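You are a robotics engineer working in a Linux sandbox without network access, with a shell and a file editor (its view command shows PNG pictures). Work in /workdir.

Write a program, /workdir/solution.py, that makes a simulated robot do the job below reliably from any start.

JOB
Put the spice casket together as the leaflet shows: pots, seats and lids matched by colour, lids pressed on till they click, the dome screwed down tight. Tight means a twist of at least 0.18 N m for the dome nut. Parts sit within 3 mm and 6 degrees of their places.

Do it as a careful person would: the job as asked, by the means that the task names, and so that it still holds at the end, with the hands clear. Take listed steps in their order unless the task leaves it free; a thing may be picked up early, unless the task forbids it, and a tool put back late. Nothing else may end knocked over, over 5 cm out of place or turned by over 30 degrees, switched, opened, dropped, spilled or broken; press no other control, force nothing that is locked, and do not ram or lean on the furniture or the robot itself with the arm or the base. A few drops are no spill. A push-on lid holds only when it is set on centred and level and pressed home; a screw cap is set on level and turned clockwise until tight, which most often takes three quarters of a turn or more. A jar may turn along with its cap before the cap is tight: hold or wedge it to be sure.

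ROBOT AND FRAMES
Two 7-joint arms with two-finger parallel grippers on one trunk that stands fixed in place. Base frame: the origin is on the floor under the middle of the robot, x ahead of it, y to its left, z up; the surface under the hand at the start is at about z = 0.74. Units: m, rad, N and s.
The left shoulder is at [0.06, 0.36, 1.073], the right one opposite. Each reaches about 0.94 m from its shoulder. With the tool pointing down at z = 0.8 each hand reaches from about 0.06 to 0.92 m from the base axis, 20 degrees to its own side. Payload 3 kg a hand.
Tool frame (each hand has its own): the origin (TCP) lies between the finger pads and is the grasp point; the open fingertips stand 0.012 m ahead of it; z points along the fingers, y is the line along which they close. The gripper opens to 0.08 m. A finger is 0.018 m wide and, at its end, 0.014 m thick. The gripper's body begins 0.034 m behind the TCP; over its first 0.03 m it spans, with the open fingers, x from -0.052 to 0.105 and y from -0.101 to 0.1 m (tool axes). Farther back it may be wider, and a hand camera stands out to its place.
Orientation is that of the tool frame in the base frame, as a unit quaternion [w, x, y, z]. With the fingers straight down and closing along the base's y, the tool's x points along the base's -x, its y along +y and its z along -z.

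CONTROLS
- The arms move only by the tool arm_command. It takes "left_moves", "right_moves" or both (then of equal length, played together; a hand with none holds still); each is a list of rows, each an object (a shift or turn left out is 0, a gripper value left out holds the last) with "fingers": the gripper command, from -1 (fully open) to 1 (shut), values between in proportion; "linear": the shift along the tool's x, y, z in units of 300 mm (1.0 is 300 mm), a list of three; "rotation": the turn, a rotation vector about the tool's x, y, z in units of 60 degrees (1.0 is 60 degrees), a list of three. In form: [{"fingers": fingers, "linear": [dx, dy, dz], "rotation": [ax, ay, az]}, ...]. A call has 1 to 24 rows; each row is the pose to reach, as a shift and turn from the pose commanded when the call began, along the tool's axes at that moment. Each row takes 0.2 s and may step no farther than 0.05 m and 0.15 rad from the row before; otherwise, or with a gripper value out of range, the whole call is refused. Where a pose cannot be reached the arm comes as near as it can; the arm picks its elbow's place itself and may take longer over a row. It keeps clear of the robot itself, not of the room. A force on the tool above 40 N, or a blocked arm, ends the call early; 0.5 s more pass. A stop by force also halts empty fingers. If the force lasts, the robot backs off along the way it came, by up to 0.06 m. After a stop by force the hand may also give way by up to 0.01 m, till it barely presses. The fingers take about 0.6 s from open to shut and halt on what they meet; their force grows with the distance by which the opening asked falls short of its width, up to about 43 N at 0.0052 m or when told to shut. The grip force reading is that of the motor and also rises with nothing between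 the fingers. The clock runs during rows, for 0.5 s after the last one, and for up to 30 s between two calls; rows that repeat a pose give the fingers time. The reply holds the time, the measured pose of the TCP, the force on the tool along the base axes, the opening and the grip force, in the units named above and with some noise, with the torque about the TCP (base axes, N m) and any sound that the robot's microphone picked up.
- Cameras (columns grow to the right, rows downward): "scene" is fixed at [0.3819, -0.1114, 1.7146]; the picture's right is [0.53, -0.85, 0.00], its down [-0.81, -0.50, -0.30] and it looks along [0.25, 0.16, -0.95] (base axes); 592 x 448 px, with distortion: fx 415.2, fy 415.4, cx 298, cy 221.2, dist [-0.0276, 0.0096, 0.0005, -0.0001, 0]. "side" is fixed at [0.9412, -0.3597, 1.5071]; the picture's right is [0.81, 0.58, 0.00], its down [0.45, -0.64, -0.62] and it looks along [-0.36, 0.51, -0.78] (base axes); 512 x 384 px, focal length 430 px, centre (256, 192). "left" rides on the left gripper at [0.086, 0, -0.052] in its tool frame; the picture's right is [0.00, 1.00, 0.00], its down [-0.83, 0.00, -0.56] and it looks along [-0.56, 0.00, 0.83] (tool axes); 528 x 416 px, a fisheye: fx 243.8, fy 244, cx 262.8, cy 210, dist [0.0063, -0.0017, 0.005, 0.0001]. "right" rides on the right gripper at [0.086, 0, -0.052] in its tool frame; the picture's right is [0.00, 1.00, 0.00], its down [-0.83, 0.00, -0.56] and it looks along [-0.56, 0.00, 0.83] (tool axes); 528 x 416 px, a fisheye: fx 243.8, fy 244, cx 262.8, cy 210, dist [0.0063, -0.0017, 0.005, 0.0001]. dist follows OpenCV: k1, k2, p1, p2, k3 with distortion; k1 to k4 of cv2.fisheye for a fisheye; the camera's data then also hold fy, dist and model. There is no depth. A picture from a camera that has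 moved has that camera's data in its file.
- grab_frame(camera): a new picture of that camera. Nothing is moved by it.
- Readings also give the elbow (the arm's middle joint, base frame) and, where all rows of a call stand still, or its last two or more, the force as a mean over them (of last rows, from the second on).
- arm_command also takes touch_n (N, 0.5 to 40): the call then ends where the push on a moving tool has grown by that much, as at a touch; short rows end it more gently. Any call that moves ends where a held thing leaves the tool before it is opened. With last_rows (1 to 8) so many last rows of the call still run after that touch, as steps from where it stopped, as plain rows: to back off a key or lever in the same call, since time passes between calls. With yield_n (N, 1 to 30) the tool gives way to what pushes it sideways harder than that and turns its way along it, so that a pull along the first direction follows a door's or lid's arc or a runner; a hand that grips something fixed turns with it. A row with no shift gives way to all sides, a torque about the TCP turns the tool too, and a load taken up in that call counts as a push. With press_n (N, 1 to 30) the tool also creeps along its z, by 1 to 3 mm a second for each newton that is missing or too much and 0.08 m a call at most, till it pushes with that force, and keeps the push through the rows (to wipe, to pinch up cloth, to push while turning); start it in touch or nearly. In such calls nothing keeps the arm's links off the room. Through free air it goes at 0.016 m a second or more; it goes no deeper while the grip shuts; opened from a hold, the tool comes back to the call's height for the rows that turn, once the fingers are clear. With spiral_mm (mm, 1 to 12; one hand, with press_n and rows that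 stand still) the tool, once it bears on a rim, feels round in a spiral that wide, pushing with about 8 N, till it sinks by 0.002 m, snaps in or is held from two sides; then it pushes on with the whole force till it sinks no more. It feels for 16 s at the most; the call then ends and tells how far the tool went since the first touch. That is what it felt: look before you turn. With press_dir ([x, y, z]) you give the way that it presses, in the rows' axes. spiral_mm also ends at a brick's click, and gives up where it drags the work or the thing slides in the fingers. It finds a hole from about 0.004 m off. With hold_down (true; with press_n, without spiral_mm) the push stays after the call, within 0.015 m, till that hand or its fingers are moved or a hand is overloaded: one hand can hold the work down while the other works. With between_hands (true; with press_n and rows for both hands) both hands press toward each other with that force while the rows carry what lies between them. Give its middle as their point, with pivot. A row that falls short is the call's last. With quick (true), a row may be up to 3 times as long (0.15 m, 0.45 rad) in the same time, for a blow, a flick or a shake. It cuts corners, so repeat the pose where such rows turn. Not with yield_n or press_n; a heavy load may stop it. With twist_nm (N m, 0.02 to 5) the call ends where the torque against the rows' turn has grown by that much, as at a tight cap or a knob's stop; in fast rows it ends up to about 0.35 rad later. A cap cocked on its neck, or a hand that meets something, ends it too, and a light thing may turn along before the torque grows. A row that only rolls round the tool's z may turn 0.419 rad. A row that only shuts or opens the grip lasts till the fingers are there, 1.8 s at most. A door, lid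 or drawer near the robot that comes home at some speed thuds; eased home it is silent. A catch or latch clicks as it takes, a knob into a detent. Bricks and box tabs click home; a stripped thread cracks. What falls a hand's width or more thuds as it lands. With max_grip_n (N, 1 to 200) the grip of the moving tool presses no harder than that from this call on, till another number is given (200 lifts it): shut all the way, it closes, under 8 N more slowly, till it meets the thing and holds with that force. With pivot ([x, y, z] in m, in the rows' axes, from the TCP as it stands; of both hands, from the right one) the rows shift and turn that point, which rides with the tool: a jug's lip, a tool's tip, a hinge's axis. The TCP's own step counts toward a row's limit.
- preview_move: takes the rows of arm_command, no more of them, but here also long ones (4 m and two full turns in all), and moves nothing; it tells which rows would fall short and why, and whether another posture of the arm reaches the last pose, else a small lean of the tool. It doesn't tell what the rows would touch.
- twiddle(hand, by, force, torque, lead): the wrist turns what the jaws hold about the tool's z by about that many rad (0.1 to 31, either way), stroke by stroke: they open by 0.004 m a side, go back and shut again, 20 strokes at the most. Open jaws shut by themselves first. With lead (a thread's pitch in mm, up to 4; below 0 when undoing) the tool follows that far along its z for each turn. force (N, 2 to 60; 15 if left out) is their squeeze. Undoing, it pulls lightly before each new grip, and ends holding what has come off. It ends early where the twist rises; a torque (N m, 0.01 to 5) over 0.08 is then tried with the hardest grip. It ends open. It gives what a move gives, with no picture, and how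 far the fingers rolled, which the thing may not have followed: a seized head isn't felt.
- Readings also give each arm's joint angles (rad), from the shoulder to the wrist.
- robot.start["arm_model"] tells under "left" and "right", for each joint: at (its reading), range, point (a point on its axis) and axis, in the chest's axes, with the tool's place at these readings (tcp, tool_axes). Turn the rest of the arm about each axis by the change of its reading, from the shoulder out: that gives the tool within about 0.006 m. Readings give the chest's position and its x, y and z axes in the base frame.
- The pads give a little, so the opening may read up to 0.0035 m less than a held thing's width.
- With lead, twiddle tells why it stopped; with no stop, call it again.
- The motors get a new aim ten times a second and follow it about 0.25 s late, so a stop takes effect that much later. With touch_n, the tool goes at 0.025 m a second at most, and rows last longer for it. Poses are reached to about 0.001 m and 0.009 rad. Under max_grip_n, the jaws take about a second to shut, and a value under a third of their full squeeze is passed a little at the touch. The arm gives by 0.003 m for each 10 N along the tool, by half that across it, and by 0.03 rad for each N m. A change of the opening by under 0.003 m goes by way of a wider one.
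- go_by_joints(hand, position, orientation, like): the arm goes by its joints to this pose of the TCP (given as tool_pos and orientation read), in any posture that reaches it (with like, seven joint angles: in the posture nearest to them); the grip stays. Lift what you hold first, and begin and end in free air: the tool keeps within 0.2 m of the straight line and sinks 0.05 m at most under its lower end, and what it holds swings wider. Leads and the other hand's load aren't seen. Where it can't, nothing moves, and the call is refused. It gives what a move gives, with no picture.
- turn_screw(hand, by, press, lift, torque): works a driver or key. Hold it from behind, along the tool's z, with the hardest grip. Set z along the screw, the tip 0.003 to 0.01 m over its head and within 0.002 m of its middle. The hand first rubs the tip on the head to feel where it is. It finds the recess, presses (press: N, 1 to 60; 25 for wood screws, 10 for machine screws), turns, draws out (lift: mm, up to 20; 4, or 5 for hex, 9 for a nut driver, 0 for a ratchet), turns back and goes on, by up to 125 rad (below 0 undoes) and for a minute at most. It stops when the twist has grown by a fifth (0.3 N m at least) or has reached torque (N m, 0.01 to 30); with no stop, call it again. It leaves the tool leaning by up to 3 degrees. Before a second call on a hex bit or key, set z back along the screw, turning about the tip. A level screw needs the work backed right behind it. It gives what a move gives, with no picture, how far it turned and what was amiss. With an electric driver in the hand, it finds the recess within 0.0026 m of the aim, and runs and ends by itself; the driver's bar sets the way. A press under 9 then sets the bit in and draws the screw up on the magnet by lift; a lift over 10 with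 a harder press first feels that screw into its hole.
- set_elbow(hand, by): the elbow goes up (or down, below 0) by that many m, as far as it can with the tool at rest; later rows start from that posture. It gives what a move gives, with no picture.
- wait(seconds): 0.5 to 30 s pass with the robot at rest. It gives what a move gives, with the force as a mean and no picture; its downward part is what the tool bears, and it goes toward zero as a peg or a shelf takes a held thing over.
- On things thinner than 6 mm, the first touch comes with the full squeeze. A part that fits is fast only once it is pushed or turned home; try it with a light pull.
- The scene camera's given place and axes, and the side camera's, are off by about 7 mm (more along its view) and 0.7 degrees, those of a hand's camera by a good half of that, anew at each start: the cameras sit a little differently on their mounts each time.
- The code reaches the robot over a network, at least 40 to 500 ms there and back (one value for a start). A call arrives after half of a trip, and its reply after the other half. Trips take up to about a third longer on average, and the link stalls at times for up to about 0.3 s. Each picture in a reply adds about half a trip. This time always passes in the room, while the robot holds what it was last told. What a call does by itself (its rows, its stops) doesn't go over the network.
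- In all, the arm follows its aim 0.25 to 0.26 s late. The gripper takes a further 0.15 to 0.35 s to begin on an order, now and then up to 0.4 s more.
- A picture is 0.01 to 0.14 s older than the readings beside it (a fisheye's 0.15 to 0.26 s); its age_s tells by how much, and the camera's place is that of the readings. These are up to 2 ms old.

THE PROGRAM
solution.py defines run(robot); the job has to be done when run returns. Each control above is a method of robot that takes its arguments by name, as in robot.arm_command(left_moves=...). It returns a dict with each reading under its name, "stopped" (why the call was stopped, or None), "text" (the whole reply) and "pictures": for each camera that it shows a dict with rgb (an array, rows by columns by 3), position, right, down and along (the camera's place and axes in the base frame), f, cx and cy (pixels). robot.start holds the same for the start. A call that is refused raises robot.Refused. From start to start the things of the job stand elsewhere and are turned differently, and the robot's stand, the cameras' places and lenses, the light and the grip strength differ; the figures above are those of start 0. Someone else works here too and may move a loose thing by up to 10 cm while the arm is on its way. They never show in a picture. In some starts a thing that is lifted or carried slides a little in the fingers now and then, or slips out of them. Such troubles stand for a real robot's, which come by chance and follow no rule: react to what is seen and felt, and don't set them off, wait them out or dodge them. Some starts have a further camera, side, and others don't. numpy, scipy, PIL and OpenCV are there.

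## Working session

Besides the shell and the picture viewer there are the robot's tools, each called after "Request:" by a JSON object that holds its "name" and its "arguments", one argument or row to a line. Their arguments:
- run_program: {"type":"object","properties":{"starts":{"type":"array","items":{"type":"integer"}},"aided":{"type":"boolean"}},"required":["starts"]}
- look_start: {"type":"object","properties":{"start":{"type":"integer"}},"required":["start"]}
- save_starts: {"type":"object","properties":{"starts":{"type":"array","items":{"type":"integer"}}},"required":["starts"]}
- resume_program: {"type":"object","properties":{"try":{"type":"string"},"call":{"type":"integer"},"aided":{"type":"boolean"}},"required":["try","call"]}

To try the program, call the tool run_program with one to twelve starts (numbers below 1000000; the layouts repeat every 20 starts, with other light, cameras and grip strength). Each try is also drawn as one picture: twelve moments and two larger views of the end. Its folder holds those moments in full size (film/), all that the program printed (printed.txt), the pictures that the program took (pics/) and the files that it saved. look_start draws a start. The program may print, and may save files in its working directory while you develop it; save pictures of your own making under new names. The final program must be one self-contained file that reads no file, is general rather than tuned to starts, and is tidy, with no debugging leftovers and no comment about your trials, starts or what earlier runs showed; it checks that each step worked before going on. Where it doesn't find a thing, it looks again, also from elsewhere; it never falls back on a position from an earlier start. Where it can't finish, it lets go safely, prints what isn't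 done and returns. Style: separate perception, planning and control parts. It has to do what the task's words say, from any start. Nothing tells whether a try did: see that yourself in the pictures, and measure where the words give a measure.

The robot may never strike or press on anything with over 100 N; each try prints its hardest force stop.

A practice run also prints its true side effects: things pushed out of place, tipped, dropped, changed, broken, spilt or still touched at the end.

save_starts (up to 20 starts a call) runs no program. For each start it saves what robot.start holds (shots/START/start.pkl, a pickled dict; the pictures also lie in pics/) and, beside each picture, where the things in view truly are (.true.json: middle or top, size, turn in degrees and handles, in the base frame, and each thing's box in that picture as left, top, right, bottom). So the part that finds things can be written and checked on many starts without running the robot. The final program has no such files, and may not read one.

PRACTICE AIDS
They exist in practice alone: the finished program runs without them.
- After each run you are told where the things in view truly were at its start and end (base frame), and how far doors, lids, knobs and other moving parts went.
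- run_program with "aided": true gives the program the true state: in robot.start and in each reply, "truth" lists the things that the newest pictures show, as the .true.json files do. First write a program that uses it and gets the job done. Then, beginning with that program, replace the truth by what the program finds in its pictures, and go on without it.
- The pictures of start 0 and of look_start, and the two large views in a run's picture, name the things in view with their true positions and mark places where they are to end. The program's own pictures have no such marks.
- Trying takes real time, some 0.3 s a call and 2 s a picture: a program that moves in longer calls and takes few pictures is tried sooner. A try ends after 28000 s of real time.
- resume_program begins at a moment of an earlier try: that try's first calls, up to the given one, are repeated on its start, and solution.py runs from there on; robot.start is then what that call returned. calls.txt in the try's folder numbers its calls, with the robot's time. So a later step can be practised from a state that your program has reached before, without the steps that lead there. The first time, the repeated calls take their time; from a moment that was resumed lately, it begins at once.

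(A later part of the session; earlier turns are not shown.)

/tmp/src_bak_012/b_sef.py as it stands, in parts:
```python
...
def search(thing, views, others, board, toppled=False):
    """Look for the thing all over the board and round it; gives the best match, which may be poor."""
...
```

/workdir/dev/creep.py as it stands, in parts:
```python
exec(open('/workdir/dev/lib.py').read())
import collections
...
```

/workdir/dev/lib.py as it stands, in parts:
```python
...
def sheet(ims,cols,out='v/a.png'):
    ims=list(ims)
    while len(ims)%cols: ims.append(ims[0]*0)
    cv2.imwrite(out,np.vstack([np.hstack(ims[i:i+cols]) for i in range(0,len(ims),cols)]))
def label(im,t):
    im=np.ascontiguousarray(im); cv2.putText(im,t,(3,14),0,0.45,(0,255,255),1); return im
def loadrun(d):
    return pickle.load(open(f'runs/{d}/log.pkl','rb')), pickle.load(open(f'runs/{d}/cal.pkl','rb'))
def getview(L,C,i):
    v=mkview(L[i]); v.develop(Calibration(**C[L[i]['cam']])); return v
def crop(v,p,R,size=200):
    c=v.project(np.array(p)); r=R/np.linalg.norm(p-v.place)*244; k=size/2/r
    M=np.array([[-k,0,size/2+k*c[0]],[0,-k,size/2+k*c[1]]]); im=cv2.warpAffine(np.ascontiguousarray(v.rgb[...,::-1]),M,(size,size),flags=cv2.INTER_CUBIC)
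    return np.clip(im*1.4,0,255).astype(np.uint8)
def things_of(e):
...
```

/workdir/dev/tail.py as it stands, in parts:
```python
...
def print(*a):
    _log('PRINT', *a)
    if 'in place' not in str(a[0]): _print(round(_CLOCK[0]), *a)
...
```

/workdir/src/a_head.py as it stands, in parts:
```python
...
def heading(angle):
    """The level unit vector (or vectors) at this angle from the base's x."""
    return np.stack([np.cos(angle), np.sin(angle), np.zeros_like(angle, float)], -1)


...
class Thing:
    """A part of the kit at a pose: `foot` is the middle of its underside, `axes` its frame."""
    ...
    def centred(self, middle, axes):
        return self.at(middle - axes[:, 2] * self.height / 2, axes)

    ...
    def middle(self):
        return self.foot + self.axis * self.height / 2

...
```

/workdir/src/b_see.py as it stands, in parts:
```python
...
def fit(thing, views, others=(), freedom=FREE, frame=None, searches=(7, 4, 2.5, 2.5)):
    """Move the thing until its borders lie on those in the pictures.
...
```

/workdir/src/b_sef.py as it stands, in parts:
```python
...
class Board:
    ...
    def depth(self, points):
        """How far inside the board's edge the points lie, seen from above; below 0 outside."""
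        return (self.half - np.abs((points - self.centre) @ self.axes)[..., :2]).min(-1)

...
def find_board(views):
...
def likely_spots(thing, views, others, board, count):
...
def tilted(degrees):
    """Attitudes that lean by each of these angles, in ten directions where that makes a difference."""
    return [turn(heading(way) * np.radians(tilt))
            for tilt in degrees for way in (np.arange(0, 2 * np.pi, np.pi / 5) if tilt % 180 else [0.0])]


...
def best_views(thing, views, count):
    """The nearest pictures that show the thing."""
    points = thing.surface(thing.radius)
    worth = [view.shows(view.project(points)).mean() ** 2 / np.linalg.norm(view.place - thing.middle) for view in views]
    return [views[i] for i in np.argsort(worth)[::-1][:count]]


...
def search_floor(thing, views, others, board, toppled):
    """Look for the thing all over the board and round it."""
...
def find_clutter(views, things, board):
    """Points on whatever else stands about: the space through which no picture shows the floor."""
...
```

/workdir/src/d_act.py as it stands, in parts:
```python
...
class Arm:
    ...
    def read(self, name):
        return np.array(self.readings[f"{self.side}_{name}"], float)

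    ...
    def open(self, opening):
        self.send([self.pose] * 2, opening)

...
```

```bash
cd /workdir && awk '$1>490 && $1<720' runs/025_start112/log.txt | grep -vE "picture|MISSING" | cut -c1-215 | head -n 130
```

```text
 494.6   #332 r 24r [-319.2  316.1  202.4] [   7   -3 -154]  -> [ 719.9 -183.5  875.8] F [0.0, 0.6, 0.9] Tz 0.01 w 26.4 0.0 q [ 0.3 -0.2  0.7 -2.3] 
 496.4   #333 r 6r [ 27.4 -88.5  63.1] [  1   1 -33]  -> [ 789.1 -114.6  820.5] F [0.4, 0.1, -0.5] Tz -0.01 w 26.4 0.1 q [ 0.3 -0.4  0.8 -2.8] 
 497.6 SEE blue lid [ 794.2 -114.5  750.8] tilt 0.0 sup 0.73 | err [-0.8 -0.5 -0.2] true tilt 0 (#335)
 499.2   #336 r 3r [-1.5  0.5 27.7] [0 0 0]  -> [ 790.1 -114.8  792.3] F [0.4, 0.2, -0.3] Tz -0.03 w 26.4 0.1 q [ 0.3 -0.4  0.8 -2.7] 
 500.2   #337 r 2r [ 0.8  0.3 -0.4] [0 0 0]  -> [ 791.5 -115.6  793.4] F [0.0, 0.3, 0.5] Tz 0.02 w 26.4 0.0 q [ 0.3 -0.4  0.8 -2.8] 
 501.2   #338 r 2r [-0.6 -0.7  0.5] [0 0 0]  -> [ 791.2 -115.3  792.5] F [-0.7, -0.7, 0.0] Tz 0.0 w 26.4 0.0 q [ 0.3 -0.4  0.8 -2.7] 
 503.0   #339 r 6r [-0.3 -0.2 27.7] [0 0 0] {'touch_n': 5.0} -> [ 793.8 -114.3  765.8] F [-0.2, 0.9, -1.1] Tz 0.02 w 26.4 0.0 q [ 0.3 -0.4  0.8 -2.8] 
 504.5   #340 r 2r [0. 0. 0.] [0 0 0] {'max_grip_n': 200.0} -> [ 793.7 -114.4  765.8] F [0.3, 1.1, 0.4] Tz 0.02 w 12.7 28.0 q [ 0.3 -0.4  0.8 -2.7] 
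 504.5 ASIDE
 508.7   #342 r 16r [-104.5 -211.9  -51.6] [0 0 0]  -> [657.5  81.8 804.6] F [-0.5, -1.0, 0.2] Tz 0.0 w 0.1 19.3 q [ 0.3 -0.5  0.8 -2.4] 
 509.8 PRINT trouble: the blue lid has slipped from the fingers
 511.5   #345 r 2r [0. 0. 0.] [0 0 0]  -> [657.5  81.4 804.3] F [-0.3, -0.9, -0.7] Tz -0.01 w 13.1 0.0 q [ 0.3 -0.5  0.8 -2.4] 
 512.8   #346 r 3r [  5.8  -0.1 -49.7] [0 0 0]  -> [657.3  81.4 854.1] F [0.5, -0.1, 0.1] Tz 0.01 w 13.1 0.1 q [ 0.4 -0.4  0.8 -2.4] 
 513.9 SEE blue lid [672.8  60.4 762.8] tilt 0.0 sup 0.66 | err [-0.2 -0.6 -0.2] true tilt 0 (#348)
 513.9 TAKE blue lid left cost 1.2 direct True pitch -0.00 z [  0.   0. -10.] cpu 80
 520.2   #350 r 24r [-246.8  445.3 -225.8] [ -8  -2 154]  -> [ 444.6 -394.8 1049. ] F [0.7, 0.4, -1.0] Tz -0.04 w 79.8 0.1 q [ 0.   0.   1.  -0.7] 
 522.0   #351 r 6r [ 94.  -63.9 -33.8] [ 0  2 33]  -> [ 399.6 -501.5 1081.5] F [0.2, -1.3, -0.4] Tz -0.02 w 79.8 0.0 q [-0.  -0.   1.1 -0.4] 
 527.2   #353 l 19r [-271.6 -438.1  253.9] [0 0 0]  -> [670.6  60.8 827. ] F [-0.4, 1.4, 0.2] Tz -0.01 w 26.0 0.1 q [ 0.3 -0.3  0.8  0.6] 
 528.4 SEE blue lid [674.3  61.6 762.8] tilt 0.0 sup 0.68 | err [ 1.3  0.6 -0.2] true tilt 0 (#355)
 530.0   #356 l 3r [-3.   0.2 24.3] [0 0 0]  -> [674.5  62.1 802.6] F [-0.2, 0.0, 0.4] Tz 0.02 w 26.0 0.0 q [ 0.3 -0.3  0.8  0.6] 
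 531.8   #357 l 6r [ 0.2 -0.4 27.7] [0 0 0] {'touch_n': 5.0} -> [674.9  60.4 775.1] F [-0.2, 0.7, -0.1] Tz 0.0 w 26.0 0.0 q [ 0.3 -0.4  0.7  0.7] 
 533.4   #358 l 2r [0. 0. 0.] [0 0 0] {'max_grip_n': 200.0} -> [674.7  60.5 774.9] F [0.5, 0.5, 0.5] Tz 0.03 w 12.7 27.8 q [ 0.3 -0.4  0.7  0.7] 
 538.0   #360 l 18r [ 127.3  228.9 -114.8] [  0   0 -47]  -> [546.8 289.7 890.2] F [-0.1, 0.3, -0.3] Tz 0.04 w 12.7 27.7 q [ 0.2 -0.1  0.6  1. ] 
 539.1 GRIP blue lid [546.6 289.3 877.8] tilt 0.5 sup 0.84 | err [ 0.6  0.3 -1.2] true tilt 0 (#362) moved [ 0.  0. -0.] [0. 0. 0.] foot [ 0.4  0.  24. ] pitch -0.0
 539.1 SEE dish [520.4 261.7 794.2] tilt 0.0 sup 0.65 | err [-0.6  0.7 -0.8] true tilt 0 (#362)
 539.1 FITTED blue pot [543.6 294.1 763.2] tilt 0.0 sup 0.45 | err [ 0.6  1.1 -0.8] true tilt 0 (#362) off home [ 0.1 -0.2  0. ]
 539.1 LOWER blue lid offset [0. 0. 0.]
 542.2   #364 l 7r [-1.2  5.2 63.1] [0 0 0]  -> [542.8 294.3 826.5] F [0.8, 0.1, 0.2] Tz 0.0 w 12.7 28.2 q [ 0.2 -0.1  0.4  1. ] 
 543.2   #365 l 2r [-0.8 -0.5 15.7] [-1  0  0]  -> [544.  294.8 810.5] F [-0.8, -0.8, -0.4] Tz 0.04 w 12.8 28.3 q [ 0.2 -0.2  0.4  1.1] 
 544.9   #366 l 6r [-0. -0. 17.] [0 0 0] {'touch_n': 4.0} -> [543.8 294.4 800.9] F [1.2, -0.2, -0.1] Tz 0.04 w 12.7 28.0 q [ 0.2 -0.2  0.4  1.1]  STOP the force on the tool changed by as much as was asked; the c
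 544.9 HEIGHT 1.1
 544.9 HEIGHT 1.1
 544.9 HEIGHT 1.1
 546.6   #367 l 10r [-0. -0. 14.] [0 0 0] {'touch_n': 12.0} -> [544.3 294.6 799.9] F [0.0, 0.3, 0.7] Tz -0.03 w 12.7 28.0 q [ 0.2 -0.2  0.4  1.1] heard: snap STOP the force on the tool changed by as much as was aske
 548.1   #368 l 2r [0. 0. 0.] [0 0 0]  -> [544.3 294.6 799.9] F [0.7, -0.7, 0.5] Tz -0.03 w 26.5 0.0 q [ 0.2 -0.2  0.4  1.1] 
 549.1   #369 l 2r [  0.1   0.  -30. ] [0 0 0]  -> [544.6 294.3 829.5] F [0.7, 0.0, 0.1] Tz -0.02 w 26.5 0.1 q [ 0.2 -0.1  0.4  1.1] 
 550.7   #371 l 4r [  0.2  -4.4 -69.2] [0 0 0]  -> [547.2 291.6 898.3] F [0.4, 0.0, 0.2] Tz -0.02 w 26.5 0.1 q [ 0.2 -0.   0.6  1. ] 
 551.8 SEE dish [520.6 261.7 794.2] tilt 0.0 sup 0.65 | err [-0.4  0.7 -0.8] true tilt 0 (#373)
 551.8 FITTED green lid [554.7 238.5 787.7] tilt 0.0 sup 0.84 | err [ 0.7  0.5 -1.3] true tilt 0 (#373) off home [ 1.4 -0.1  0. ]
 551.8 FITTED white lid [487.5 284.9 787.7] tilt 0.0 sup 0.89 | err [-0.5  0.9 -1.3] true tilt 0 (#373) off home [-0.4  0.1  0. ]
 551.8 FITTED red lid [497.2 229.3 787.7] tilt 0.0 sup 0.87 | err [ 0.2  0.3 -1.3] true tilt 0 (#373) off home [-0.3  0.2  0. ]
 551.8 FITTED blue lid [543.9 294.5 787.7] tilt 0.0 sup 0.81 | err [ 0.9  1.5 -1.3] true tilt 0 (#373) off home [0.2 0.1 0. ]
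 551.8 PRINT blue lid: in place
 551.8 TAKE dome left cost 0.1 direct True pitch -0.00 z [ -0.   0. -10.] cpu 82
 556.0   #375 l 9r [-228.   -24.2    4.6] [ 0  0 47]  -> [720.5 441.7 894.2] F [-0.3, 1.0, 0.4] Tz 0.04 w 43.0 0.1 q [ 0.2 -0.1  0.8 -0. ] 
 557.1 SEE dome [719.7 443.  796.1] tilt 0.0 sup 0.99 | err [-0.3  1.   0.1] true tilt 0 (#377)
 558.7   #378 l 3r [ 0.8  1.6 28.4] [0 0 0]  -> [719.6 443.7 866. ] F [0.8, 0.5, 1.4] Tz -0.02 w 43.0 0.1 q [ 0.2 -0.2  0.8 -0. ] 
 559.7   #379 l 2r [-0.2 -0.7 -0.2] [0 0 0]  -> [719.6 442.9 866. ] F [0.0, 0.6, 0.1] Tz -0.02 w 43.0 0.0 q [ 0.2 -0.2  0.8 -0. ] 
 561.5   #380 l 6r [-0.2 -0.1 27.8] [0 0 0] {'touch_n': 5.0} -> [719.1 444.  837.3] F [-0.9, 0.2, -0.3] Tz 0.0 w 43.0 0.0 q [ 0.2 -0.2  0.7 -0. ] 
 563.0   #381 l 2r [0. 0. 0.] [0 0 0] {'max_grip_n': 200.0} -> [719.4 443.2 837.5] F [-0.4, -1.0, -0.3] Tz 0.05 w 28.8 28.1 q [ 0.2 -0.2  0.7 -0. ] 
 567.1   #383 l 16r [  75.6 -175.1 -117.6] [ 0  0 -2]  -> [644.5 267.3 955.5] F [0.9, 0.4, -2.7] Tz -0.01 w 28.8 28.4 q [ 0.3 -0.1  0.8  0.3] 
 568.2 GRIP dome [644.9 267.3 914.1] tilt 0.2 sup 0.75 | err [-0.1  0.3 -0.9] true tilt 0 (#385) moved [-0.  0. -0.] [-0. -0. -0.] foot [-0.5  0.  86.3] pitch 0.0
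 568.2 SEE dish [520.4 261.4 794.2] tilt 0.0 sup 0.62 | err [-0.6  0.4 -0.8] true tilt 0 (#385)
 568.2 LOWER dome offset [0. 0. 0.]
 572.2   #387 l 13r [124.5  -1.4  71.4] [0 0 0]  -> [519.9 260.7 883.6] F [-0.3, -0.2, -2.1] Tz 0.01 w 28.8 28.3 q [ 0.3 -0.1  0.5  0.3] 
 573.3   #388 l 2r [ 0.   0.7 15. ] [0 0 0]  -> [519.8 261.4 868.2] F [-0.4, -0.6, -1.4] Tz 0.02 w 28.8 28.4 q [ 0.3 -0.1  0.5  0.3] 
 576.5   #389 l 14r [-0.   0.1 41. ] [0 0 0] {'touch_n': 4.0} -> [520.6 261.8 836.5] F [0.1, 0.3, -2.6] Tz -0.02 w 28.8 28.3 q [ 0.3 -0.2  0.4  0.4]  STOP the force on the tool changed by as much as was asked; the c
 576.5 HEIGHT 0.9
 576.5 HEIGHT 0.9
 576.5 HEIGHT 0.9
 578.0   #390 l 2r [0. 0. 0.] [0 0 0]  -> [520.7 261.8 836.5] F [0.0, -0.2, -0.1] Tz 0.01 w 41.7 0.0 q [ 0.3 -0.2  0.4  0.4] 
 579.1   #391 l 2r [  0.   -0.1 -30. ] [0 0 0]  -> [520.2 262.1 866.4] F [-0.6, -0.5, -0.2] Tz 0.0 w 41.7 0.1 q [ 0.3 -0.1  0.5  0.3] 
 581.0   #393 l 5r [-40.2  -0.5 -72.4] [0 0 0]  -> [560.6 264.  938.4] F [1.1, 0.6, -0.8] Tz 0.01 w 41.7 0.0 q [ 0.3 -0.   0.7  0.2] 
 582.1 SEE dish [521.5 261.9 794.2] tilt 0.0 sup 0.72 | err [ 0.5  0.9 -0.8] true tilt 0 (#395)
 582.1 FITTED dome [521.7 262.1 794.2] tilt 0.0 sup 0.88 | err [ 0.7  0.1 -0.8] true tilt 0 (#395) off home [0.2 0.2 0. ]
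 582.1 PRINT dome: in place
 582.1 TAKE nut left cost 0.8 direct True pitch -0.00 z [ -0.  -0. -10.] cpu 84
 586.9   #397 l 12r [-112.7 -307.    84.1] [ 0  0 25]  -> [685.2 -39.9 855.8] F [0.5, -0.2, 0.2] Tz 0.02 w 80.0 0.0 q [ 0.3 -0.3  1.   0.3] 
 592.1   #401 l 12r [-8.7  0.4 33.1] [ 0  0 68]  -> [693.4 -42.5 821.8] F [0.8, 0.0, -0.1] Tz 0.01 w 40.9 0.1 q [ 0.5 -0.5  1.  -0.8] 
 593.2 SEE nut [693.3 -41.4 766.8] tilt 0.0 sup 0.39 | err [-86.7 -26.4  -0.2] true tilt 0 (#403)
 595.8   #404 l 3r [ 1.1  0.1 26.5] [0 0 0]  -> [693.9 -40.7 795.9] F [0.3, 0.9, 1.1] Tz 0.01 w 40.9 0.1 q [ 0.5 -0.5  1.  -0.8] 
 596.8   #405 l 2r [-0.7 -0.6  0.5] [0 0 0]  -> [692.9 -41.1 794.9] F [0.3, 0.8, -0.5] Tz 0.02 w 40.9 0.0 q [ 0.5 -0.5  1.  -0.8] 
 598.6   #406 l 6r [-0.3  0.5 27.5] [0 0 0] {'touch_n': 5.0} -> [693.6 -42.4 766.4] F [0.4, 0.3, 0.1] Tz 0.01 w 40.9 0.0 q [ 0.5 -0.6  0.9 -0.8] 
 600.0   #407 l 2r [0. 0. 0.] [0 0 0] {'max_grip_n': 200.0} -> [693.6 -42.5 766.5] F [-0.2, -1.0, 0.6] Tz 0.01 w 0.1 17.7 q [ 0.5 -0.6  0.9 -0.8] 
 600.0 PRINT trouble: the fingers did not close on the nut
 601.5   #408 l 2r [0. 0. 0.] [0 0 0]  -> [693.5 -42.4 766.8] F [0.4, -0.2, -0.2] Tz 0.03 w 13.1 0.2 q [ 0.5 -0.6  0.9 -0.8] 
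 602.7   #409 l 3r [  0.   -0.1 -50. ] [0 0 0]  -> [692.7 -41.9 816.3] F [-0.6, -0.3, -0.2] Tz 0.01 w 13.1 0.1 q [ 0.5 -0.5  1.  -0.8] 
 603.8 SEE nut [780.9 -15.1 766.8] tilt 0.0 sup 0.76 | err [ 0.9 -0.1 -0.2] true tilt 0 (#411)
 603.8 TAKE nut left cost 5.2 direct False pitch 0.35 z [ 3.  -1.7 -9.4] cpu 87
 609.6   #413 l 19r [ 13.1  55.4 -31.5] [ -17  -11 -111]  -> [748.3 -29.2 849.3] F [0.4, -0.3, -0.4] Tz 0.01 w 79.9 0.1 q [ 0.1 -0.4  0.8  1.2] 
 614.3   #417 l 10r [-14.5  15.3  33.9] [17 -3 50]  -> [764.1  -6.  820.6] F [-0.1, 0.6, -0.3] Tz -0.03 w 40.9 0.0 q [ 0.3 -0.5  0.5  0.2] 
 615.4 SEE nut [781.4 -14.5 766.8] tilt 0.0 sup 0.77 | err [ 1.4  0.5 -0.2] true tilt 0 (#419)
 618.0   #420 l 3r [-0.4  1.4 26.5] [0 0 0]  -> [773.   -9.1 795.4] F [-0.3, -0.1, 0.0] Tz -0.03 w 40.9 0.1 q [ 0.3 -0.5  0.5  0.2] 
 619.8   #421 l 6r [-0.5 -0.3 27.5] [0 0 0] {'touch_n': 5.0} -> [781.5 -14.5 769.9] F [-0.6, 0.0, -0.9] Tz 0.01 w 40.9 0.1 q [ 0.3 -0.5  0.5  0.2] 
 621.2   #422 l 2r [0. 0. 0.] [0 0 0] {'max_grip_n': 200.0} -> [781.6 -14.4 770.2] F [-0.1, 0.0, 0.8] Tz 0.01 w 27.4 28.0 q [ 0.3 -0.5  0.5  0.2] 
 621.2 ASIDE
 623.8   #424 l 8r [ 67.9  -6.7 -53.6] [0 0 0]  -> [729.5  11.5 811. ] F [-0.3, 0.4, 0.2] Tz -0.01 w 0.1 18.0 q [ 0.3 -0.5  0.4  0.3]  STOP the held thing left the tool; the commanded pose is now the 
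 623.8 PRINT trouble: the left arm was stopped: stopped in row 7 (left hand): the held thing left the tool; the commanded pose is now the measured one
 625.2   #425 l 2r [0. 0. 0.] [0 0 0]  -> [729.3  11.  810.6] F [-0.4, 0.4, -0.1] Tz 0.01 w 12.6 0.0 q [ 0.3 -0.5  0.4  0.3] 
 626.4   #426 l 3r [-17.2   0.3 -47. ] [0 0 0]  -> [728.8  10.8 861.5] F [-0.5, 0.0, 0.4] Tz -0.03 w 12.6 0.1 q [ 0.4 -0.5  0.5  0.3] 
 627.6 SEE nut [783.1 -11.7 766.8] tilt 0.0 sup 0.81 | err [ 1.1 -0.7 -0.2] true tilt 0 (#428)
 627.6 TAKE nut left cost 5.2 direct False pitch 0.35 z [ 3.2 -1.3 -9.4] cpu 89
 632.1   #430 l 10r [-30.  -20.5  24.8] [-16   3 -50]  -> [751.3 -25.1 847. ] F [0.0, 0.4, 0.1] Tz -0.03 w 80.0 0.1 q [ 0.  -0.4  0.8  1.2] 
 636.6   #434 l 9r [-12.5  13.3  30.8] [14 -3 43]  -> [765.7  -5.  821.9] F [0.5, 0.5, -0.7] Tz 0.02 w 39.8 0.0 q [ 0.3 -0.5  0.5  0.4] 
 637.7 SEE nut [783.2 -11.2 766.8] tilt 0.0 sup 0.79 | err [ 1.2 -0.2 -0.2] true tilt 0 (#436)
 640.2   #437 l 3r [ 0.3  1.  27.3] [0 0 0]  -> [774.3  -7.4 796.2] F [-0.6, 1.3, 0.5] Tz 0.02 w 39.8 0.2 q [ 0.3 -0.5  0.5  0.3] 
 642.0   #438 l 6r [-0.1 -0.2 28.2] [0 0 0] {'touch_n': 5.0} -> [783.5 -11.5 769.5] F [1.0, 0.3, -0.1] Tz 0.01 w 39.8 0.1 q [ 0.3 -0.5  0.5  0.3] 
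 643.5   #439 l 2r [0. 0. 0.] [0 0 0] {'max_grip_n': 200.0} -> [783.6 -11.5 769.9] F [-0.1, -0.3, 0.8] Tz -0.01 w 27.6 28.2 q [ 0.3 -0.5  0.5  0.3] 
 643.5 ASIDE
 646.0   #441 l 8r [ 68.5   1.  -53.7] [-2  0 -7]  -> [707.1  21.5 797.1] F [0.6, -0.2, -0.3] Tz 0.04 w 0.0 22.2 q [ 0.2 -0.5  0.3  0.6] 
 647.1 PRINT trouble: the nut has slipped from the fingers
 648.8   #444 l 2r [0. 0. 0.] [0 0 0]  -> [707.   21.6 796.7] F [-0.3, -0.4, 0.7] Tz 0.01 w 13.1 0.2 q [ 0.2 -0.5  0.3  0.6] 
 650.0   #445 l 3r [-17.   -0.1 -47. ] [0 0 0]  -> [707.1  21.9 846.2] F [0.8, -0.3, 0.3] Tz -0.01 w 13.1 0.1 q [ 0.2 -0.5  0.4  0.6] 
 651.2 SEE nut [748.7   8.8 763.1] tilt 138.0 sup 0.78 | err [ 2.7 -0.2 -1.9] true tilt 138 (#447)
 651.2 TAKE nut left cost 13.7 direct False pitch -2.50 z [ 0.7 -0.7 -9.9] cpu 92
 657.1   #449 l 17r [-43.9   7.9  10.2] [17 15 96]  -> [753.   17.7 851.4] F [-0.2, 0.8, 0.2] Tz 0.0 w 80.0 0.0 q [ 0.6 -0.6  1.1 -1.3] 
 662.5   #453 l 14r [-7.7 -8.5 26.7] [-6  2 82]  -> [741.5  14.1 825.2] F [-0.2, 0.2, 0.2] Tz 0.0 w 40.9 0.0 q [ 0.8 -0.8  1.  -2.6] 
 663.7 SEE nut [746.3   8.  763.1] tilt 138.0 sup 0.71 | err [ 0.3 -1.  -1.9] true tilt 138 (#455)
 667.1 TRACK [0. 0. 0.] nut [746.3   8.  763.1] tilt 138.0 sup 0.71 | err [ 0.3 -1.  -1.9] true tilt 138 (#457)
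 668.7   #458 l 3r [-1.3  1.1 27.8] [-1  0  1]  -> [741.9  11.3 797.8] F [0.1, -0.3, 0.1] Tz -0.02 w 40.9 0.0 q [ 0.8 -0.8  0.9 -2.6] 
 670.5   #459 l 6r [ 0.1 -0.1 28. ] [0 0 0] {'touch_n': 5.0} -> [743.8   8.5 769.1] F [-0.9, 0.1, 0.7] Tz 0.01 w 40.9 0.0 q [ 0.7 -0.8  0.9 -2.6] 
 671.9   #460 l 2r [0. 0. 0.] [0 0 0] {'max_grip_n': 200.0} -> [744.1   8.8 769.3] F [-0.6, 0.2, 0.4] Tz -0.03 w 27.2 27.7 q [ 0.7 -0.8  0.9 -2.6] 
 671.9 ASIDE
 677.8   #462 l 24r [-16.8  -1.5 -48.3] [ -11  -31 -143]  -> [725.2  18.5 815.8] F [-0.3, 0.6, -0.6] Tz -0.02 w 27.2 27.8 q [ 0.7 -0.1  0.6 -0.6] 
 682.6   #463 l 21r [24.6 -1.3 14.3] [  25   14 -131]  -> [707.9  27.7 795.2] F [0.2, 0.7, 0.3] Tz 0.0 w 27.2 27.8 q [0.6 0.7 0.7 1.1] 
 683.7 GRIP nut [706.8  23.  797.3] tilt 91.0 sup 0.58 | err [-0.2  0.   4.3] true tilt 91 (#465) moved [ 2.7  0.4 -4.2] [-0.3  0.5  0.2] foot [-4.6  0.3 -9.4] pitch 142.7
 685.1   #466 l 2r [-12.7  -0.4  12.5] [ 0 -1  0]  -> [707.2  24.8 777.4] F [-0.4, 0.0, 0.0] Tz -0.03 w 27.2 28.1 q [0.6 0.6 0.7 1.1] 
 686.1   #467 l 2r [-0.7 -0.7 -0.7] [0 0 0]  -> [708.4  25.9 776.8] F [0.2, -0.9, -0.7] Tz 0.03 w 27.2 27.6 q [0.6 0.6 0.7 1.1] 
 687.8   #468 l 9r [-20.2   0.   16.3] [0 0 0] {'touch_n': 4.0} -> [708.8  26.1 767.9] F [-0.5, 0.3, 0.9] Tz -0.02 w 27.2 28.3 q [0.6 0.6 0.7 1.1]  STOP the force on the tool changed by as much as was asked; the c
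 689.2   #469 l 2r [0. 0. 0.] [0 0 0]  -> [708.7  26.1 767.8] F [0.3, 0.1, 0.3] Tz -0.02 w 41.2 0.1 q [0.6 0.6 0.7 1.1] 
 690.2   #470 l 2r [ 23.4   0.  -18.8] [0 0 0]  -> [708.4  26.2 797.2] F [0.9, -0.3, -0.1] Tz -0.01 w 41.2 0.1 q [0.6 0.7 0.7 1.1] 
 691.2   #471 l 2r [ 19.4   0.  -15.7] [0 0 0]  -> [708.2  26.1 821.9] F [0.7, 0.5, -0.3] Tz 0.0 w 41.2 0.1 q [0.6 0.7 0.7 1.2] 
 692.4 FITTED nut [521.5 261.9 853.9] tilt 0.0 sup 0.00 | err [-182.5  239.9   87.9] true tilt 90 (#473) off home [0. 0. 0.]
 692.4 SEE nut [703.   22.6 765.8] tilt 90.0 sup 0.64 | err [-1.   0.6 -0.2] true tilt 90 (#473)
 692.4 TAKE nut right cost 6.6 direct False pitch -1.30 z [ 0.2  2.7 -9.6] cpu 98
 701.6   #475 l 20r [ -69.9  366.  -497.2] [-37 -42  77]  -> [ 398.7  499.9 1079.6] F [-1.1, -0.1, 0.1] Tz 0.01 w 80.0 0.0 q [ 0.3  0.2  1.1 -0.5] 
 707.0   #477 r 22r [-313.8  516.5  221.9] [   0   -1 -135]  -> [710.5  16.2 855.4] F [-0.1, 0.6, -0.5] Tz -0.01 w 79.8 0.1 q [ 0.3 -0.3  1.  -1.7] 
 712.0   #481 r 11r [-1.4 10.4 31.1] [  6 -15  55]  -> [701.6   9.  823.4] F [-0.7, 0.3, 0.7] Tz 0.01 w 41.0 0.1 q [ 0.3  0.   0.7 -1. ] 
 713.1 SEE nut [703.9  23.6 768.4] tilt 48.0 sup 0.58 | err [-0.1  1.6  2.4] true tilt 90 (#483)
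 713.1 TAKE nut right cost 4.8 direct False pitch -0.80 z [ -0.1   0.4 -10. ] cpu 100
```

```bash
cd /workdir && grep -E "SEE blue lid|MISSING|picture|TAKE" runs/025_start118/log.txt | awk '$1<535' | cut -c1-120 | grep -B1 -E "SEE blue|MISSING" | grep -v '^--' | head -n 70
echo; echo false sightings in all logged runs:
for f in runs/02[15]_start*/log.txt runs/01[678]_start*/log.txt; do python - "$f" <<'E'
import sys,re,numpy as np
for l in open(sys.argv[1]):
    m=re.search(r'SEE (.*?) \[(.*?)\] tilt (\S+) sup (\S+) \| err \[(.*?)\]',l)
    if m and np.linalg.norm(np.array(m[5].split(),float))>25: print(sys.argv[1][5:-8],l.strip()[:130])
E
done
```

```text
  82.4   #72 picture 16
  82.4 MISSING ['blue lid']
 120.6   #77 picture 17
 120.6 SEE blue lid [ 542.8 -226.5  758.4] tilt 24.2 sup 0.56 | err [-208.2 -186.5   -0.6] true tilt 32 (#77)
 257.2   #157 picture 27
 257.2 SEE blue lid [ 589.2 -289.7  760.2] tilt 25.1 sup 0.64 | err [-161.8 -249.7    1.2] true tilt 31 (#157)
 457.2   #286 picture 44
 457.2 SEE blue lid [800.1 247.7 749. ] tilt 146.1 sup 0.54 | err [ 49.1 287.7 -10. ] true tilt 31 (#286)
 481.5   #298 picture 47
 481.5 SEE blue lid [793.6 259.2 750.7] tilt 148.2 sup 0.53 | err [ 42.6 299.2  -8.3] true tilt 31 (#298)
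 504.3   #310 picture 50
 504.3 SEE blue lid [751.5 -44.  756.8] tilt 34.2 sup 0.62 | err [ 0.5 -4.  -2.2] true tilt 31 (#310)
 534.3   #322 picture 52
 534.3 SEE blue lid [750.8 -40.6 759. ] tilt 30.2 sup 0.76 | err [-0.2 -0.6 -0. ] true tilt 31 (#322)

false sightings in all logged runs:
025_start112 593.2 SEE nut [693.3 -41.4 766.8] tilt 0.0 sup 0.39 | err [-86.7 -26.4  -0.2] true tilt 0 (#403)
025_start118 120.6 SEE blue lid [ 542.8 -226.5  758.4] tilt 24.2 sup 0.56 | err [-208.2 -186.5   -0.6] true tilt 32 (#77)
025_start118 257.2 SEE blue lid [ 589.2 -289.7  760.2] tilt 25.1 sup 0.64 | err [-161.8 -249.7    1.2] true tilt 31 (#157)
025_start118 457.2 SEE blue lid [800.1 247.7 749. ] tilt 146.1 sup 0.54 | err [ 49.1 287.7 -10. ] true tilt 31 (#286)
025_start118 481.5 SEE blue lid [793.6 259.2 750.7] tilt 148.2 sup 0.53 | err [ 42.6 299.2  -8.3] true tilt 31 (#298)
016_start74 242.9 SEE blue pot [662.3 205.7 745.1] tilt 44.4 sup 0.46 | err [154.3  61.7 -13.9] true tilt 0 (#152)
016_start79 142.3 SEE white pot [752.5   5.2 764.6] tilt 42.5 sup 0.38 | err [ 110.5 -121.8  -11.4] true tilt 0 (#90)
016_start87 164.2 SEE blue pot [586.5 183.8 766.4] tilt 26.3 sup 0.37 | err [66.5 43.8  7.4] true tilt 0 (#105)
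017_start83 401.1 SEE white lid [ 508.5 -398.9  760.9] tilt 28.1 sup 0.59 | err [ -60.5 -449.9  -45.1] true tilt 0 (#222)
017_start92 542.9 SEE white lid [663.5 375.7 766.4] tilt 136.6 sup 0.69 | err [151.5 132.7 -25.6] true tilt 83 (#297)
018_start92 693.9 SEE white lid [899.7 193.6 748.2] tilt 143.4 sup 0.48 | err [409.7 -98.4 -31.8] true tilt 180 (#347)
018_start92 1057.3 SEE white lid [566.9 271.2 757.9] tilt 129.9 sup 0.55 | err [ 75.9 -20.8 -22.1] true tilt 180 (#483)
018_start92 1260.4 SEE white lid [572.7 248.4 755.1] tilt 123.0 sup 0.57 | err [ 81.7 -43.6 -24.9] true tilt 180 (#551)
018_start97 173.5 SEE blue pot [816.6 143.7 770.6] tilt 37.0 sup 0.54 | err [299.6 -47.3  -5.4] true tilt 0 (#120)
```

```bash
cd /workdir && awk '$1>425 && $1<536' runs/025_start118/log.txt | cut -c1-170 | grep -v FITTED | head -n 60; cat > /tmp/p.py <<'E'
exec(open('/workdir/dev/lib.py').read())
L,C=loadrun('025_start118')
ims=[]
for i,p in ((17,[.5428,-.2265,.758]),(27,[.589,-.2897,.76]),(44,[.8,.2477,.749]),(47,[.7936,.259,.75]),(50,[.751,-.04,.759]),(52,[.751,-.04,.759])):
    ims.append(label(crop(getview(L,C,i),np.array(p),0.06,190),str(i)))
idx=[i for i,e in enumerate(L) if e['tag']=='cal']; V=[getview(L,C,i) for i in idx]
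t=Thing('blue lid').centred(np.array([.751,-.0405,.759]),np.eye(3))
for v in best_views(t,V,6): ims.append(label(crop(v,t.middle,0.045,190),str(V.index(v))))
sheet(ims,6)
T={}
for i in idx:T.update(things_of(L[i]))
b=find_board(V); n=T.pop('blue lid'); print(n.true_mid,b.depth(n.true_mid))
oth=list(T.values())
print(likely_spots(t,V,oth,b,5))
for top in (False,True): print([(m.middle.round(3),round(np.degrees(m.tilt)),round(m.support,2)) for m in search_floor(t,V,oth,b,top)])
for a in tilted([30]):
    f=fit(t.centred(n.true_mid,a),best_views(t,V,6),oth); print(f.middle-n.true_mid,round(np.degrees(f.tilt)),round(f.support,2))
E
OMP_NUM_THREADS=1 python /tmp/p.py
```

```text
 427.7   #267 l 2r [0. 0. 0.] [0 0 0] {'press_n': 8.0, 'spiral_mm': 4.0} -> [590.4 266.7 811.4] F [-0.4, 1.4, 0.7] Tz 0.01 w 12.8 20.7 q [ 1.  -1.1  0.9 -2.6] the left to
 427.7 HEIGHT 1.3
 429.2   #268 l 2r [0. 0. 0.] [0 0 0]  -> [590.4 266.7 811.4] F [0.8, -0.4, -1.1] Tz -0.02 w 25.9 0.0 q [ 1.  -1.1  0.9 -2.6] 
 430.2   #269 l 2r [ -0.7  -0.4 -30. ] [0 0 0]  -> [591.1 266.6 841.4] F [0.3, 1.1, -0.1] Tz -0.01 w 25.9 0.0 q [ 1.1 -1.   0.9 -2.6] 
 432.2   #271 l 6r [ -6.9  20.  -70.3] [0 0 0]  -> [581.1 247.7 912. ] F [-0.4, 0.1, 0.1] Tz -0.01 w 25.9 0.0 q [ 1.3 -0.9  1.  -2.6] 
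 433.4   #273 picture 41
 433.4 SEE dish [616.  239.8 806.2] tilt 0.0 sup 0.73 | err [-0.  -0.2 -0.8] true tilt 0 (#273)
 433.4 PRINT green lid: in place
 442.2   #275 l 24r [17.9 14.3  4. ] [  -1    0 -155]  -> [592.5 229.1 907.3] F [0.3, -0.4, 0.5] Tz 0.02 w 80.0 0.0 q [ 0.9 -0.4  0.7 -0.2] 
 446.2   #276 l 16r [-15.8  -2.5   3.1] [   1    0 -101]  -> [603.5 216.3 903.8] F [-0.3, 0.4, -0.5] Tz 0.05 w 80.0 0.1 q [ 0.5 -0.3  0.7  1.5] 
 447.3   #278 picture 42
 451.1   #280 l 13r [-19.6  26.5  -0.4] [ 0  0 75]  -> [590.  246.7 904.7] F [0.6, -0.5, -0.1] Tz 0.0 w 80.0 0.0 q [ 0.8 -0.3  0.7  0.2] 
 452.3   #282 picture 43
 456.1   #284 l 13r [-20.1  25.8   0.8] [ 0  0 75]  -> [616.2 266.5 903.6] F [-0.3, 0.2, 0.5] Tz 0.0 w 80.0 0.1 q [ 1.  -0.6  0.8 -1. ] 
 457.2   #286 picture 44
 457.2 SEE blue lid [800.1 247.7 749. ] tilt 146.1 sup 0.54 | err [ 49.1 287.7 -10. ] true tilt 31 (#286)
 468.2   #288 l 13r [-19.8  25.4  -0.5] [ 0  0 75]  -> [641.6 247.2 904.2] F [0.2, 0.0, 0.1] Tz 0.01 w 80.0 0.0 q [ 1.1 -0.8  1.  -2.2] 
 469.3   #290 picture 45
 475.4   #292 l 24r [-49.6 -12.8   0.4] [   0    0 -150]  -> [589.5 246.9 903.4] F [-0.1, 0.8, 0.1] Tz -0.01 w 80.0 0.1 q [ 0.8 -0.3  0.7  0.2] 
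 476.5   #294 picture 46
 480.3   #296 l 13r [-20.7 -25.6  -0.4] [ -1   0 -75]  -> [602.4 216.  904.5] F [0.0, 0.5, 0.1] Tz -0.01 w 80.0 0.0 q [ 0.5 -0.2  0.7  1.5] 
 481.5   #298 picture 47
 481.5 SEE blue lid [793.6 259.2 750.7] tilt 148.2 sup 0.53 | err [ 42.6 299.2  -8.3] true tilt 31 (#298)
 493.4   #300 l 13r [-20.5  25.7   0.6] [ 0  0 75]  -> [591.6 247.5 903.9] F [-0.7, -0.7, -0.7] Tz 0.02 w 80.0 0.1 q [ 0.8 -0.4  0.7  0.2] 
 494.5   #302 picture 48
 498.3   #304 l 13r [-18.7  24.7  -0. ] [ 0  0 75]  -> [616.9 266.5 904.3] F [-0.8, -0.8, -0.1] Tz -0.01 w 80.0 0.0 q [ 1.  -0.6  0.8 -1. ] 
 499.4   #306 picture 49
 503.2   #308 l 13r [-19.8  24.8   0.5] [ 0  0 75]  -> [641.2 247.  903.4] F [0.7, 0.2, -0.5] Tz 0.02 w 80.0 0.1 q [ 1.1 -0.8  1.  -2.2] 
 504.3   #310 picture 50
 504.3 SEE blue lid [751.5 -44.  756.8] tilt 34.2 sup 0.62 | err [ 0.5 -4.  -2.2] true tilt 31 (#310)
 504.3 TAKE blue lid right cost 5.8 direct False pitch -0.55 z [-0.6  1.6 -9.9] cpu 116
 516.4   #312 l 24r [-156.6 -283.  -166.2] [  -1    0 -152]  -> [ 418.4  478.9 1071.4] F [-0.5, -0.8, 0.1] Tz -0.02 w 80.0 0.0 q [ 2.3 -0.6  1.3 -0. ] 
 517.7   #313 l 3r [22.7 16.3 -8.3] [  0   0 -13]  -> [ 398.6  501.6 1080.6] F [-0.2, -0.4, 0.2] Tz 0.0 w 80.0 0.1 q [ 2.3 -0.7  1.4  0.2] 
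 522.8   #314 UNWIND left [-0.403, -0.572, 0.009, 2.602, -0.002, 1.108, -0.396]
 527.7   #316 r 20r [-354.9  445.8  234.6] [   0    0 -112]  -> [756.3 -52.4 844.5] F [0.0, -0.6, -0.7] Tz 0.01 w 79.4 0.0 q [ 0.6 -0.6  1.1 -1.3] 
 528.8   #318 picture 51
 533.2   #320 r 14r [ 3.2 -6.3 19.7] [  7  -8 -78]  -> [761.6 -53.6 826.2] F [-0.8, -0.1, 0.1] Tz 0.02 w 26.0 0.1 q [ 0.9 -0.7  1.1 -2.7] 
 534.3   #322 picture 52
 534.3 SEE blue lid [750.8 -40.6 759. ] tilt 30.2 sup 0.76 | err [-0.2 -0.6 -0. ] true tilt 31 (#322)
[ 0.75 -0.04  0.76] -0.013000049352645926
[[ 0.74 -0.04  0.74]
 [ 0.49  0.15  0.74]
 [ 0.49  0.08  0.74]]
[(array([0.5 , 0.12, 0.75]), 1, np.float64(0.08)), (array([0.51, 0.12, 0.76]), 8, np.float64(0.26))]
[(array([0.51, 0.12, 0.75]), 146, np.float64(0.12)), (array([0.52, 0.12, 0.75]), 142, np.float64(0.21)), (array([0.51, 0.12, 0.75]), 140, np.float64(0.0)), (array([0.5 , 0.12, 0.76]), 128, np.float64(0.15))]
[-0. -0. -0.] 33 0.67
[-0. -0. -0.] 33 0.67
[-0. -0. -0.] 33 0.68
[-0. -0. -0.] 33 0.67
[-0. -0. -0.] 33 0.65
[-0. -0. -0.] 33 0.66
[ 0. -0. -0.] 17 0.35
[ 0. -0. -0.] 28 0.27
[ 0. -0. -0.] 30 0.26
[ 0.  0. -0.] 13 0.33
```

View /workdir/v/a.png

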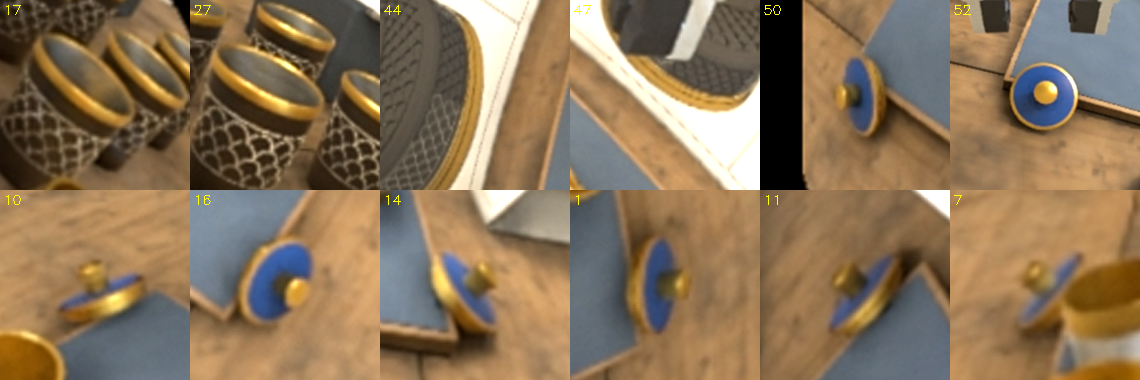

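```bash
cd /workdir && cat > /tmp/p.py <<'E'
exec(open('/workdir/dev/lib.py').read())
R={'pot':[],'lid':[],'nut':[]}; F=[]
for s in range(111,123):
    L,C=loadrun(f'025_start{s}')
    idx=[i for i,e in enumerate(L) if e['tag']=='cal']; V=[getview(L,C,i) for i in idx]; T={}; tum={}
    for i in idx:
        T.update(things_of(L[i]))
        for t in L[i]['truth']:
            if t['name']=='tumbler': tum[tuple(t['centre'])]=1
    b=find_board(V)
    for grp in (['red pot','blue lid'],['green pot','white lid'],['blue pot','nut'],['red lid','white pot']):
        P=find_clutter(V,[t for k,t in T.items() if k not in grp],b)
        for k in grp:
            m=T[k].true_mid; o=np.linalg.norm((P-m)[:,:2],axis=1)<0.008
            R[T[k].kind].append(round((P[o,2].max(initial=m[2])-m[2])*1000))
    for c in tum:
        for d in (0,0.02):
            o=np.linalg.norm((P-np.array(c)-d*heading(1.0))[:,:2],axis=1)<0.008; F.append(round((P[o,2].max(initial=0.757)-0.757)*1000))
for k in R: print(k,sorted(R[k]))
print('tumblers',sorted(F))
E
OMP_NUM_THREADS=1 python /tmp/p.py
```

```text
pot [0, 7, 7, 7, 7, 14, 14, 21, 21, 21, 21, 21, 21, 21, 22, 22, 28, 28, 28, 28, 28, 28, 28, 28, 28, 28, 28, 28, 28, 28, 28, 28, 28, 28, 28, 28, 28, 28, 28, 35, 35, 35, 35, 35, 35, 35, 42, 42]
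lid [1, 7, 8, 8, 8, 8, 8, 8, 8, 8, 8, 8, 8, 8, 8, 8, 10, 14, 14, 15, 15, 15, 15, 15, 15, 15, 15, 15, 15, 15, 15, 15, 15, 15, 15, 15]
nut [4, 11, 11, 11, 11, 11, 11, 11, 11, 11, 11, 18]
tumblers [0, 0, 0, 0, 9, 9, 16, 37, 37, 37, 37, 37, 37, 37, 37, 37, 37, 37, 37, 37, 37, 37, 37, 44, 44, 44, 44, 44, 44, 44, 44, 44, 44, 44, 44, 44, 44, 44, 44, 44, 44, 44, 44, 44, 44, 44, 44, 44, 44, 44, 44, 44, 44, 44, 44, 44, 51, 51, 51, 51, 51, 51, 51, 58, 58, 58, 58, 58, 58, 58, 58, 58, 58, 58, 58, 58, 58, 58, 58, 58, 58, 58, 58, 58, 58, 58, 58, 58, 58, 58, 58, 58, 58, 58, 58, 58, 58, 58, 58, 58, 58, 58, 58, 58, 58, 58, 58, 58, 58, 58, 58, 58, 58, 58, 58, 58, 58, 58, 58, 58, 58, 65, 65, 65, 65, 65, 65, 65, 65, 65, 65, 65, 65, 65, 65, 65, 65, 65, 72, 72, 86, 86, 86, 86]
```

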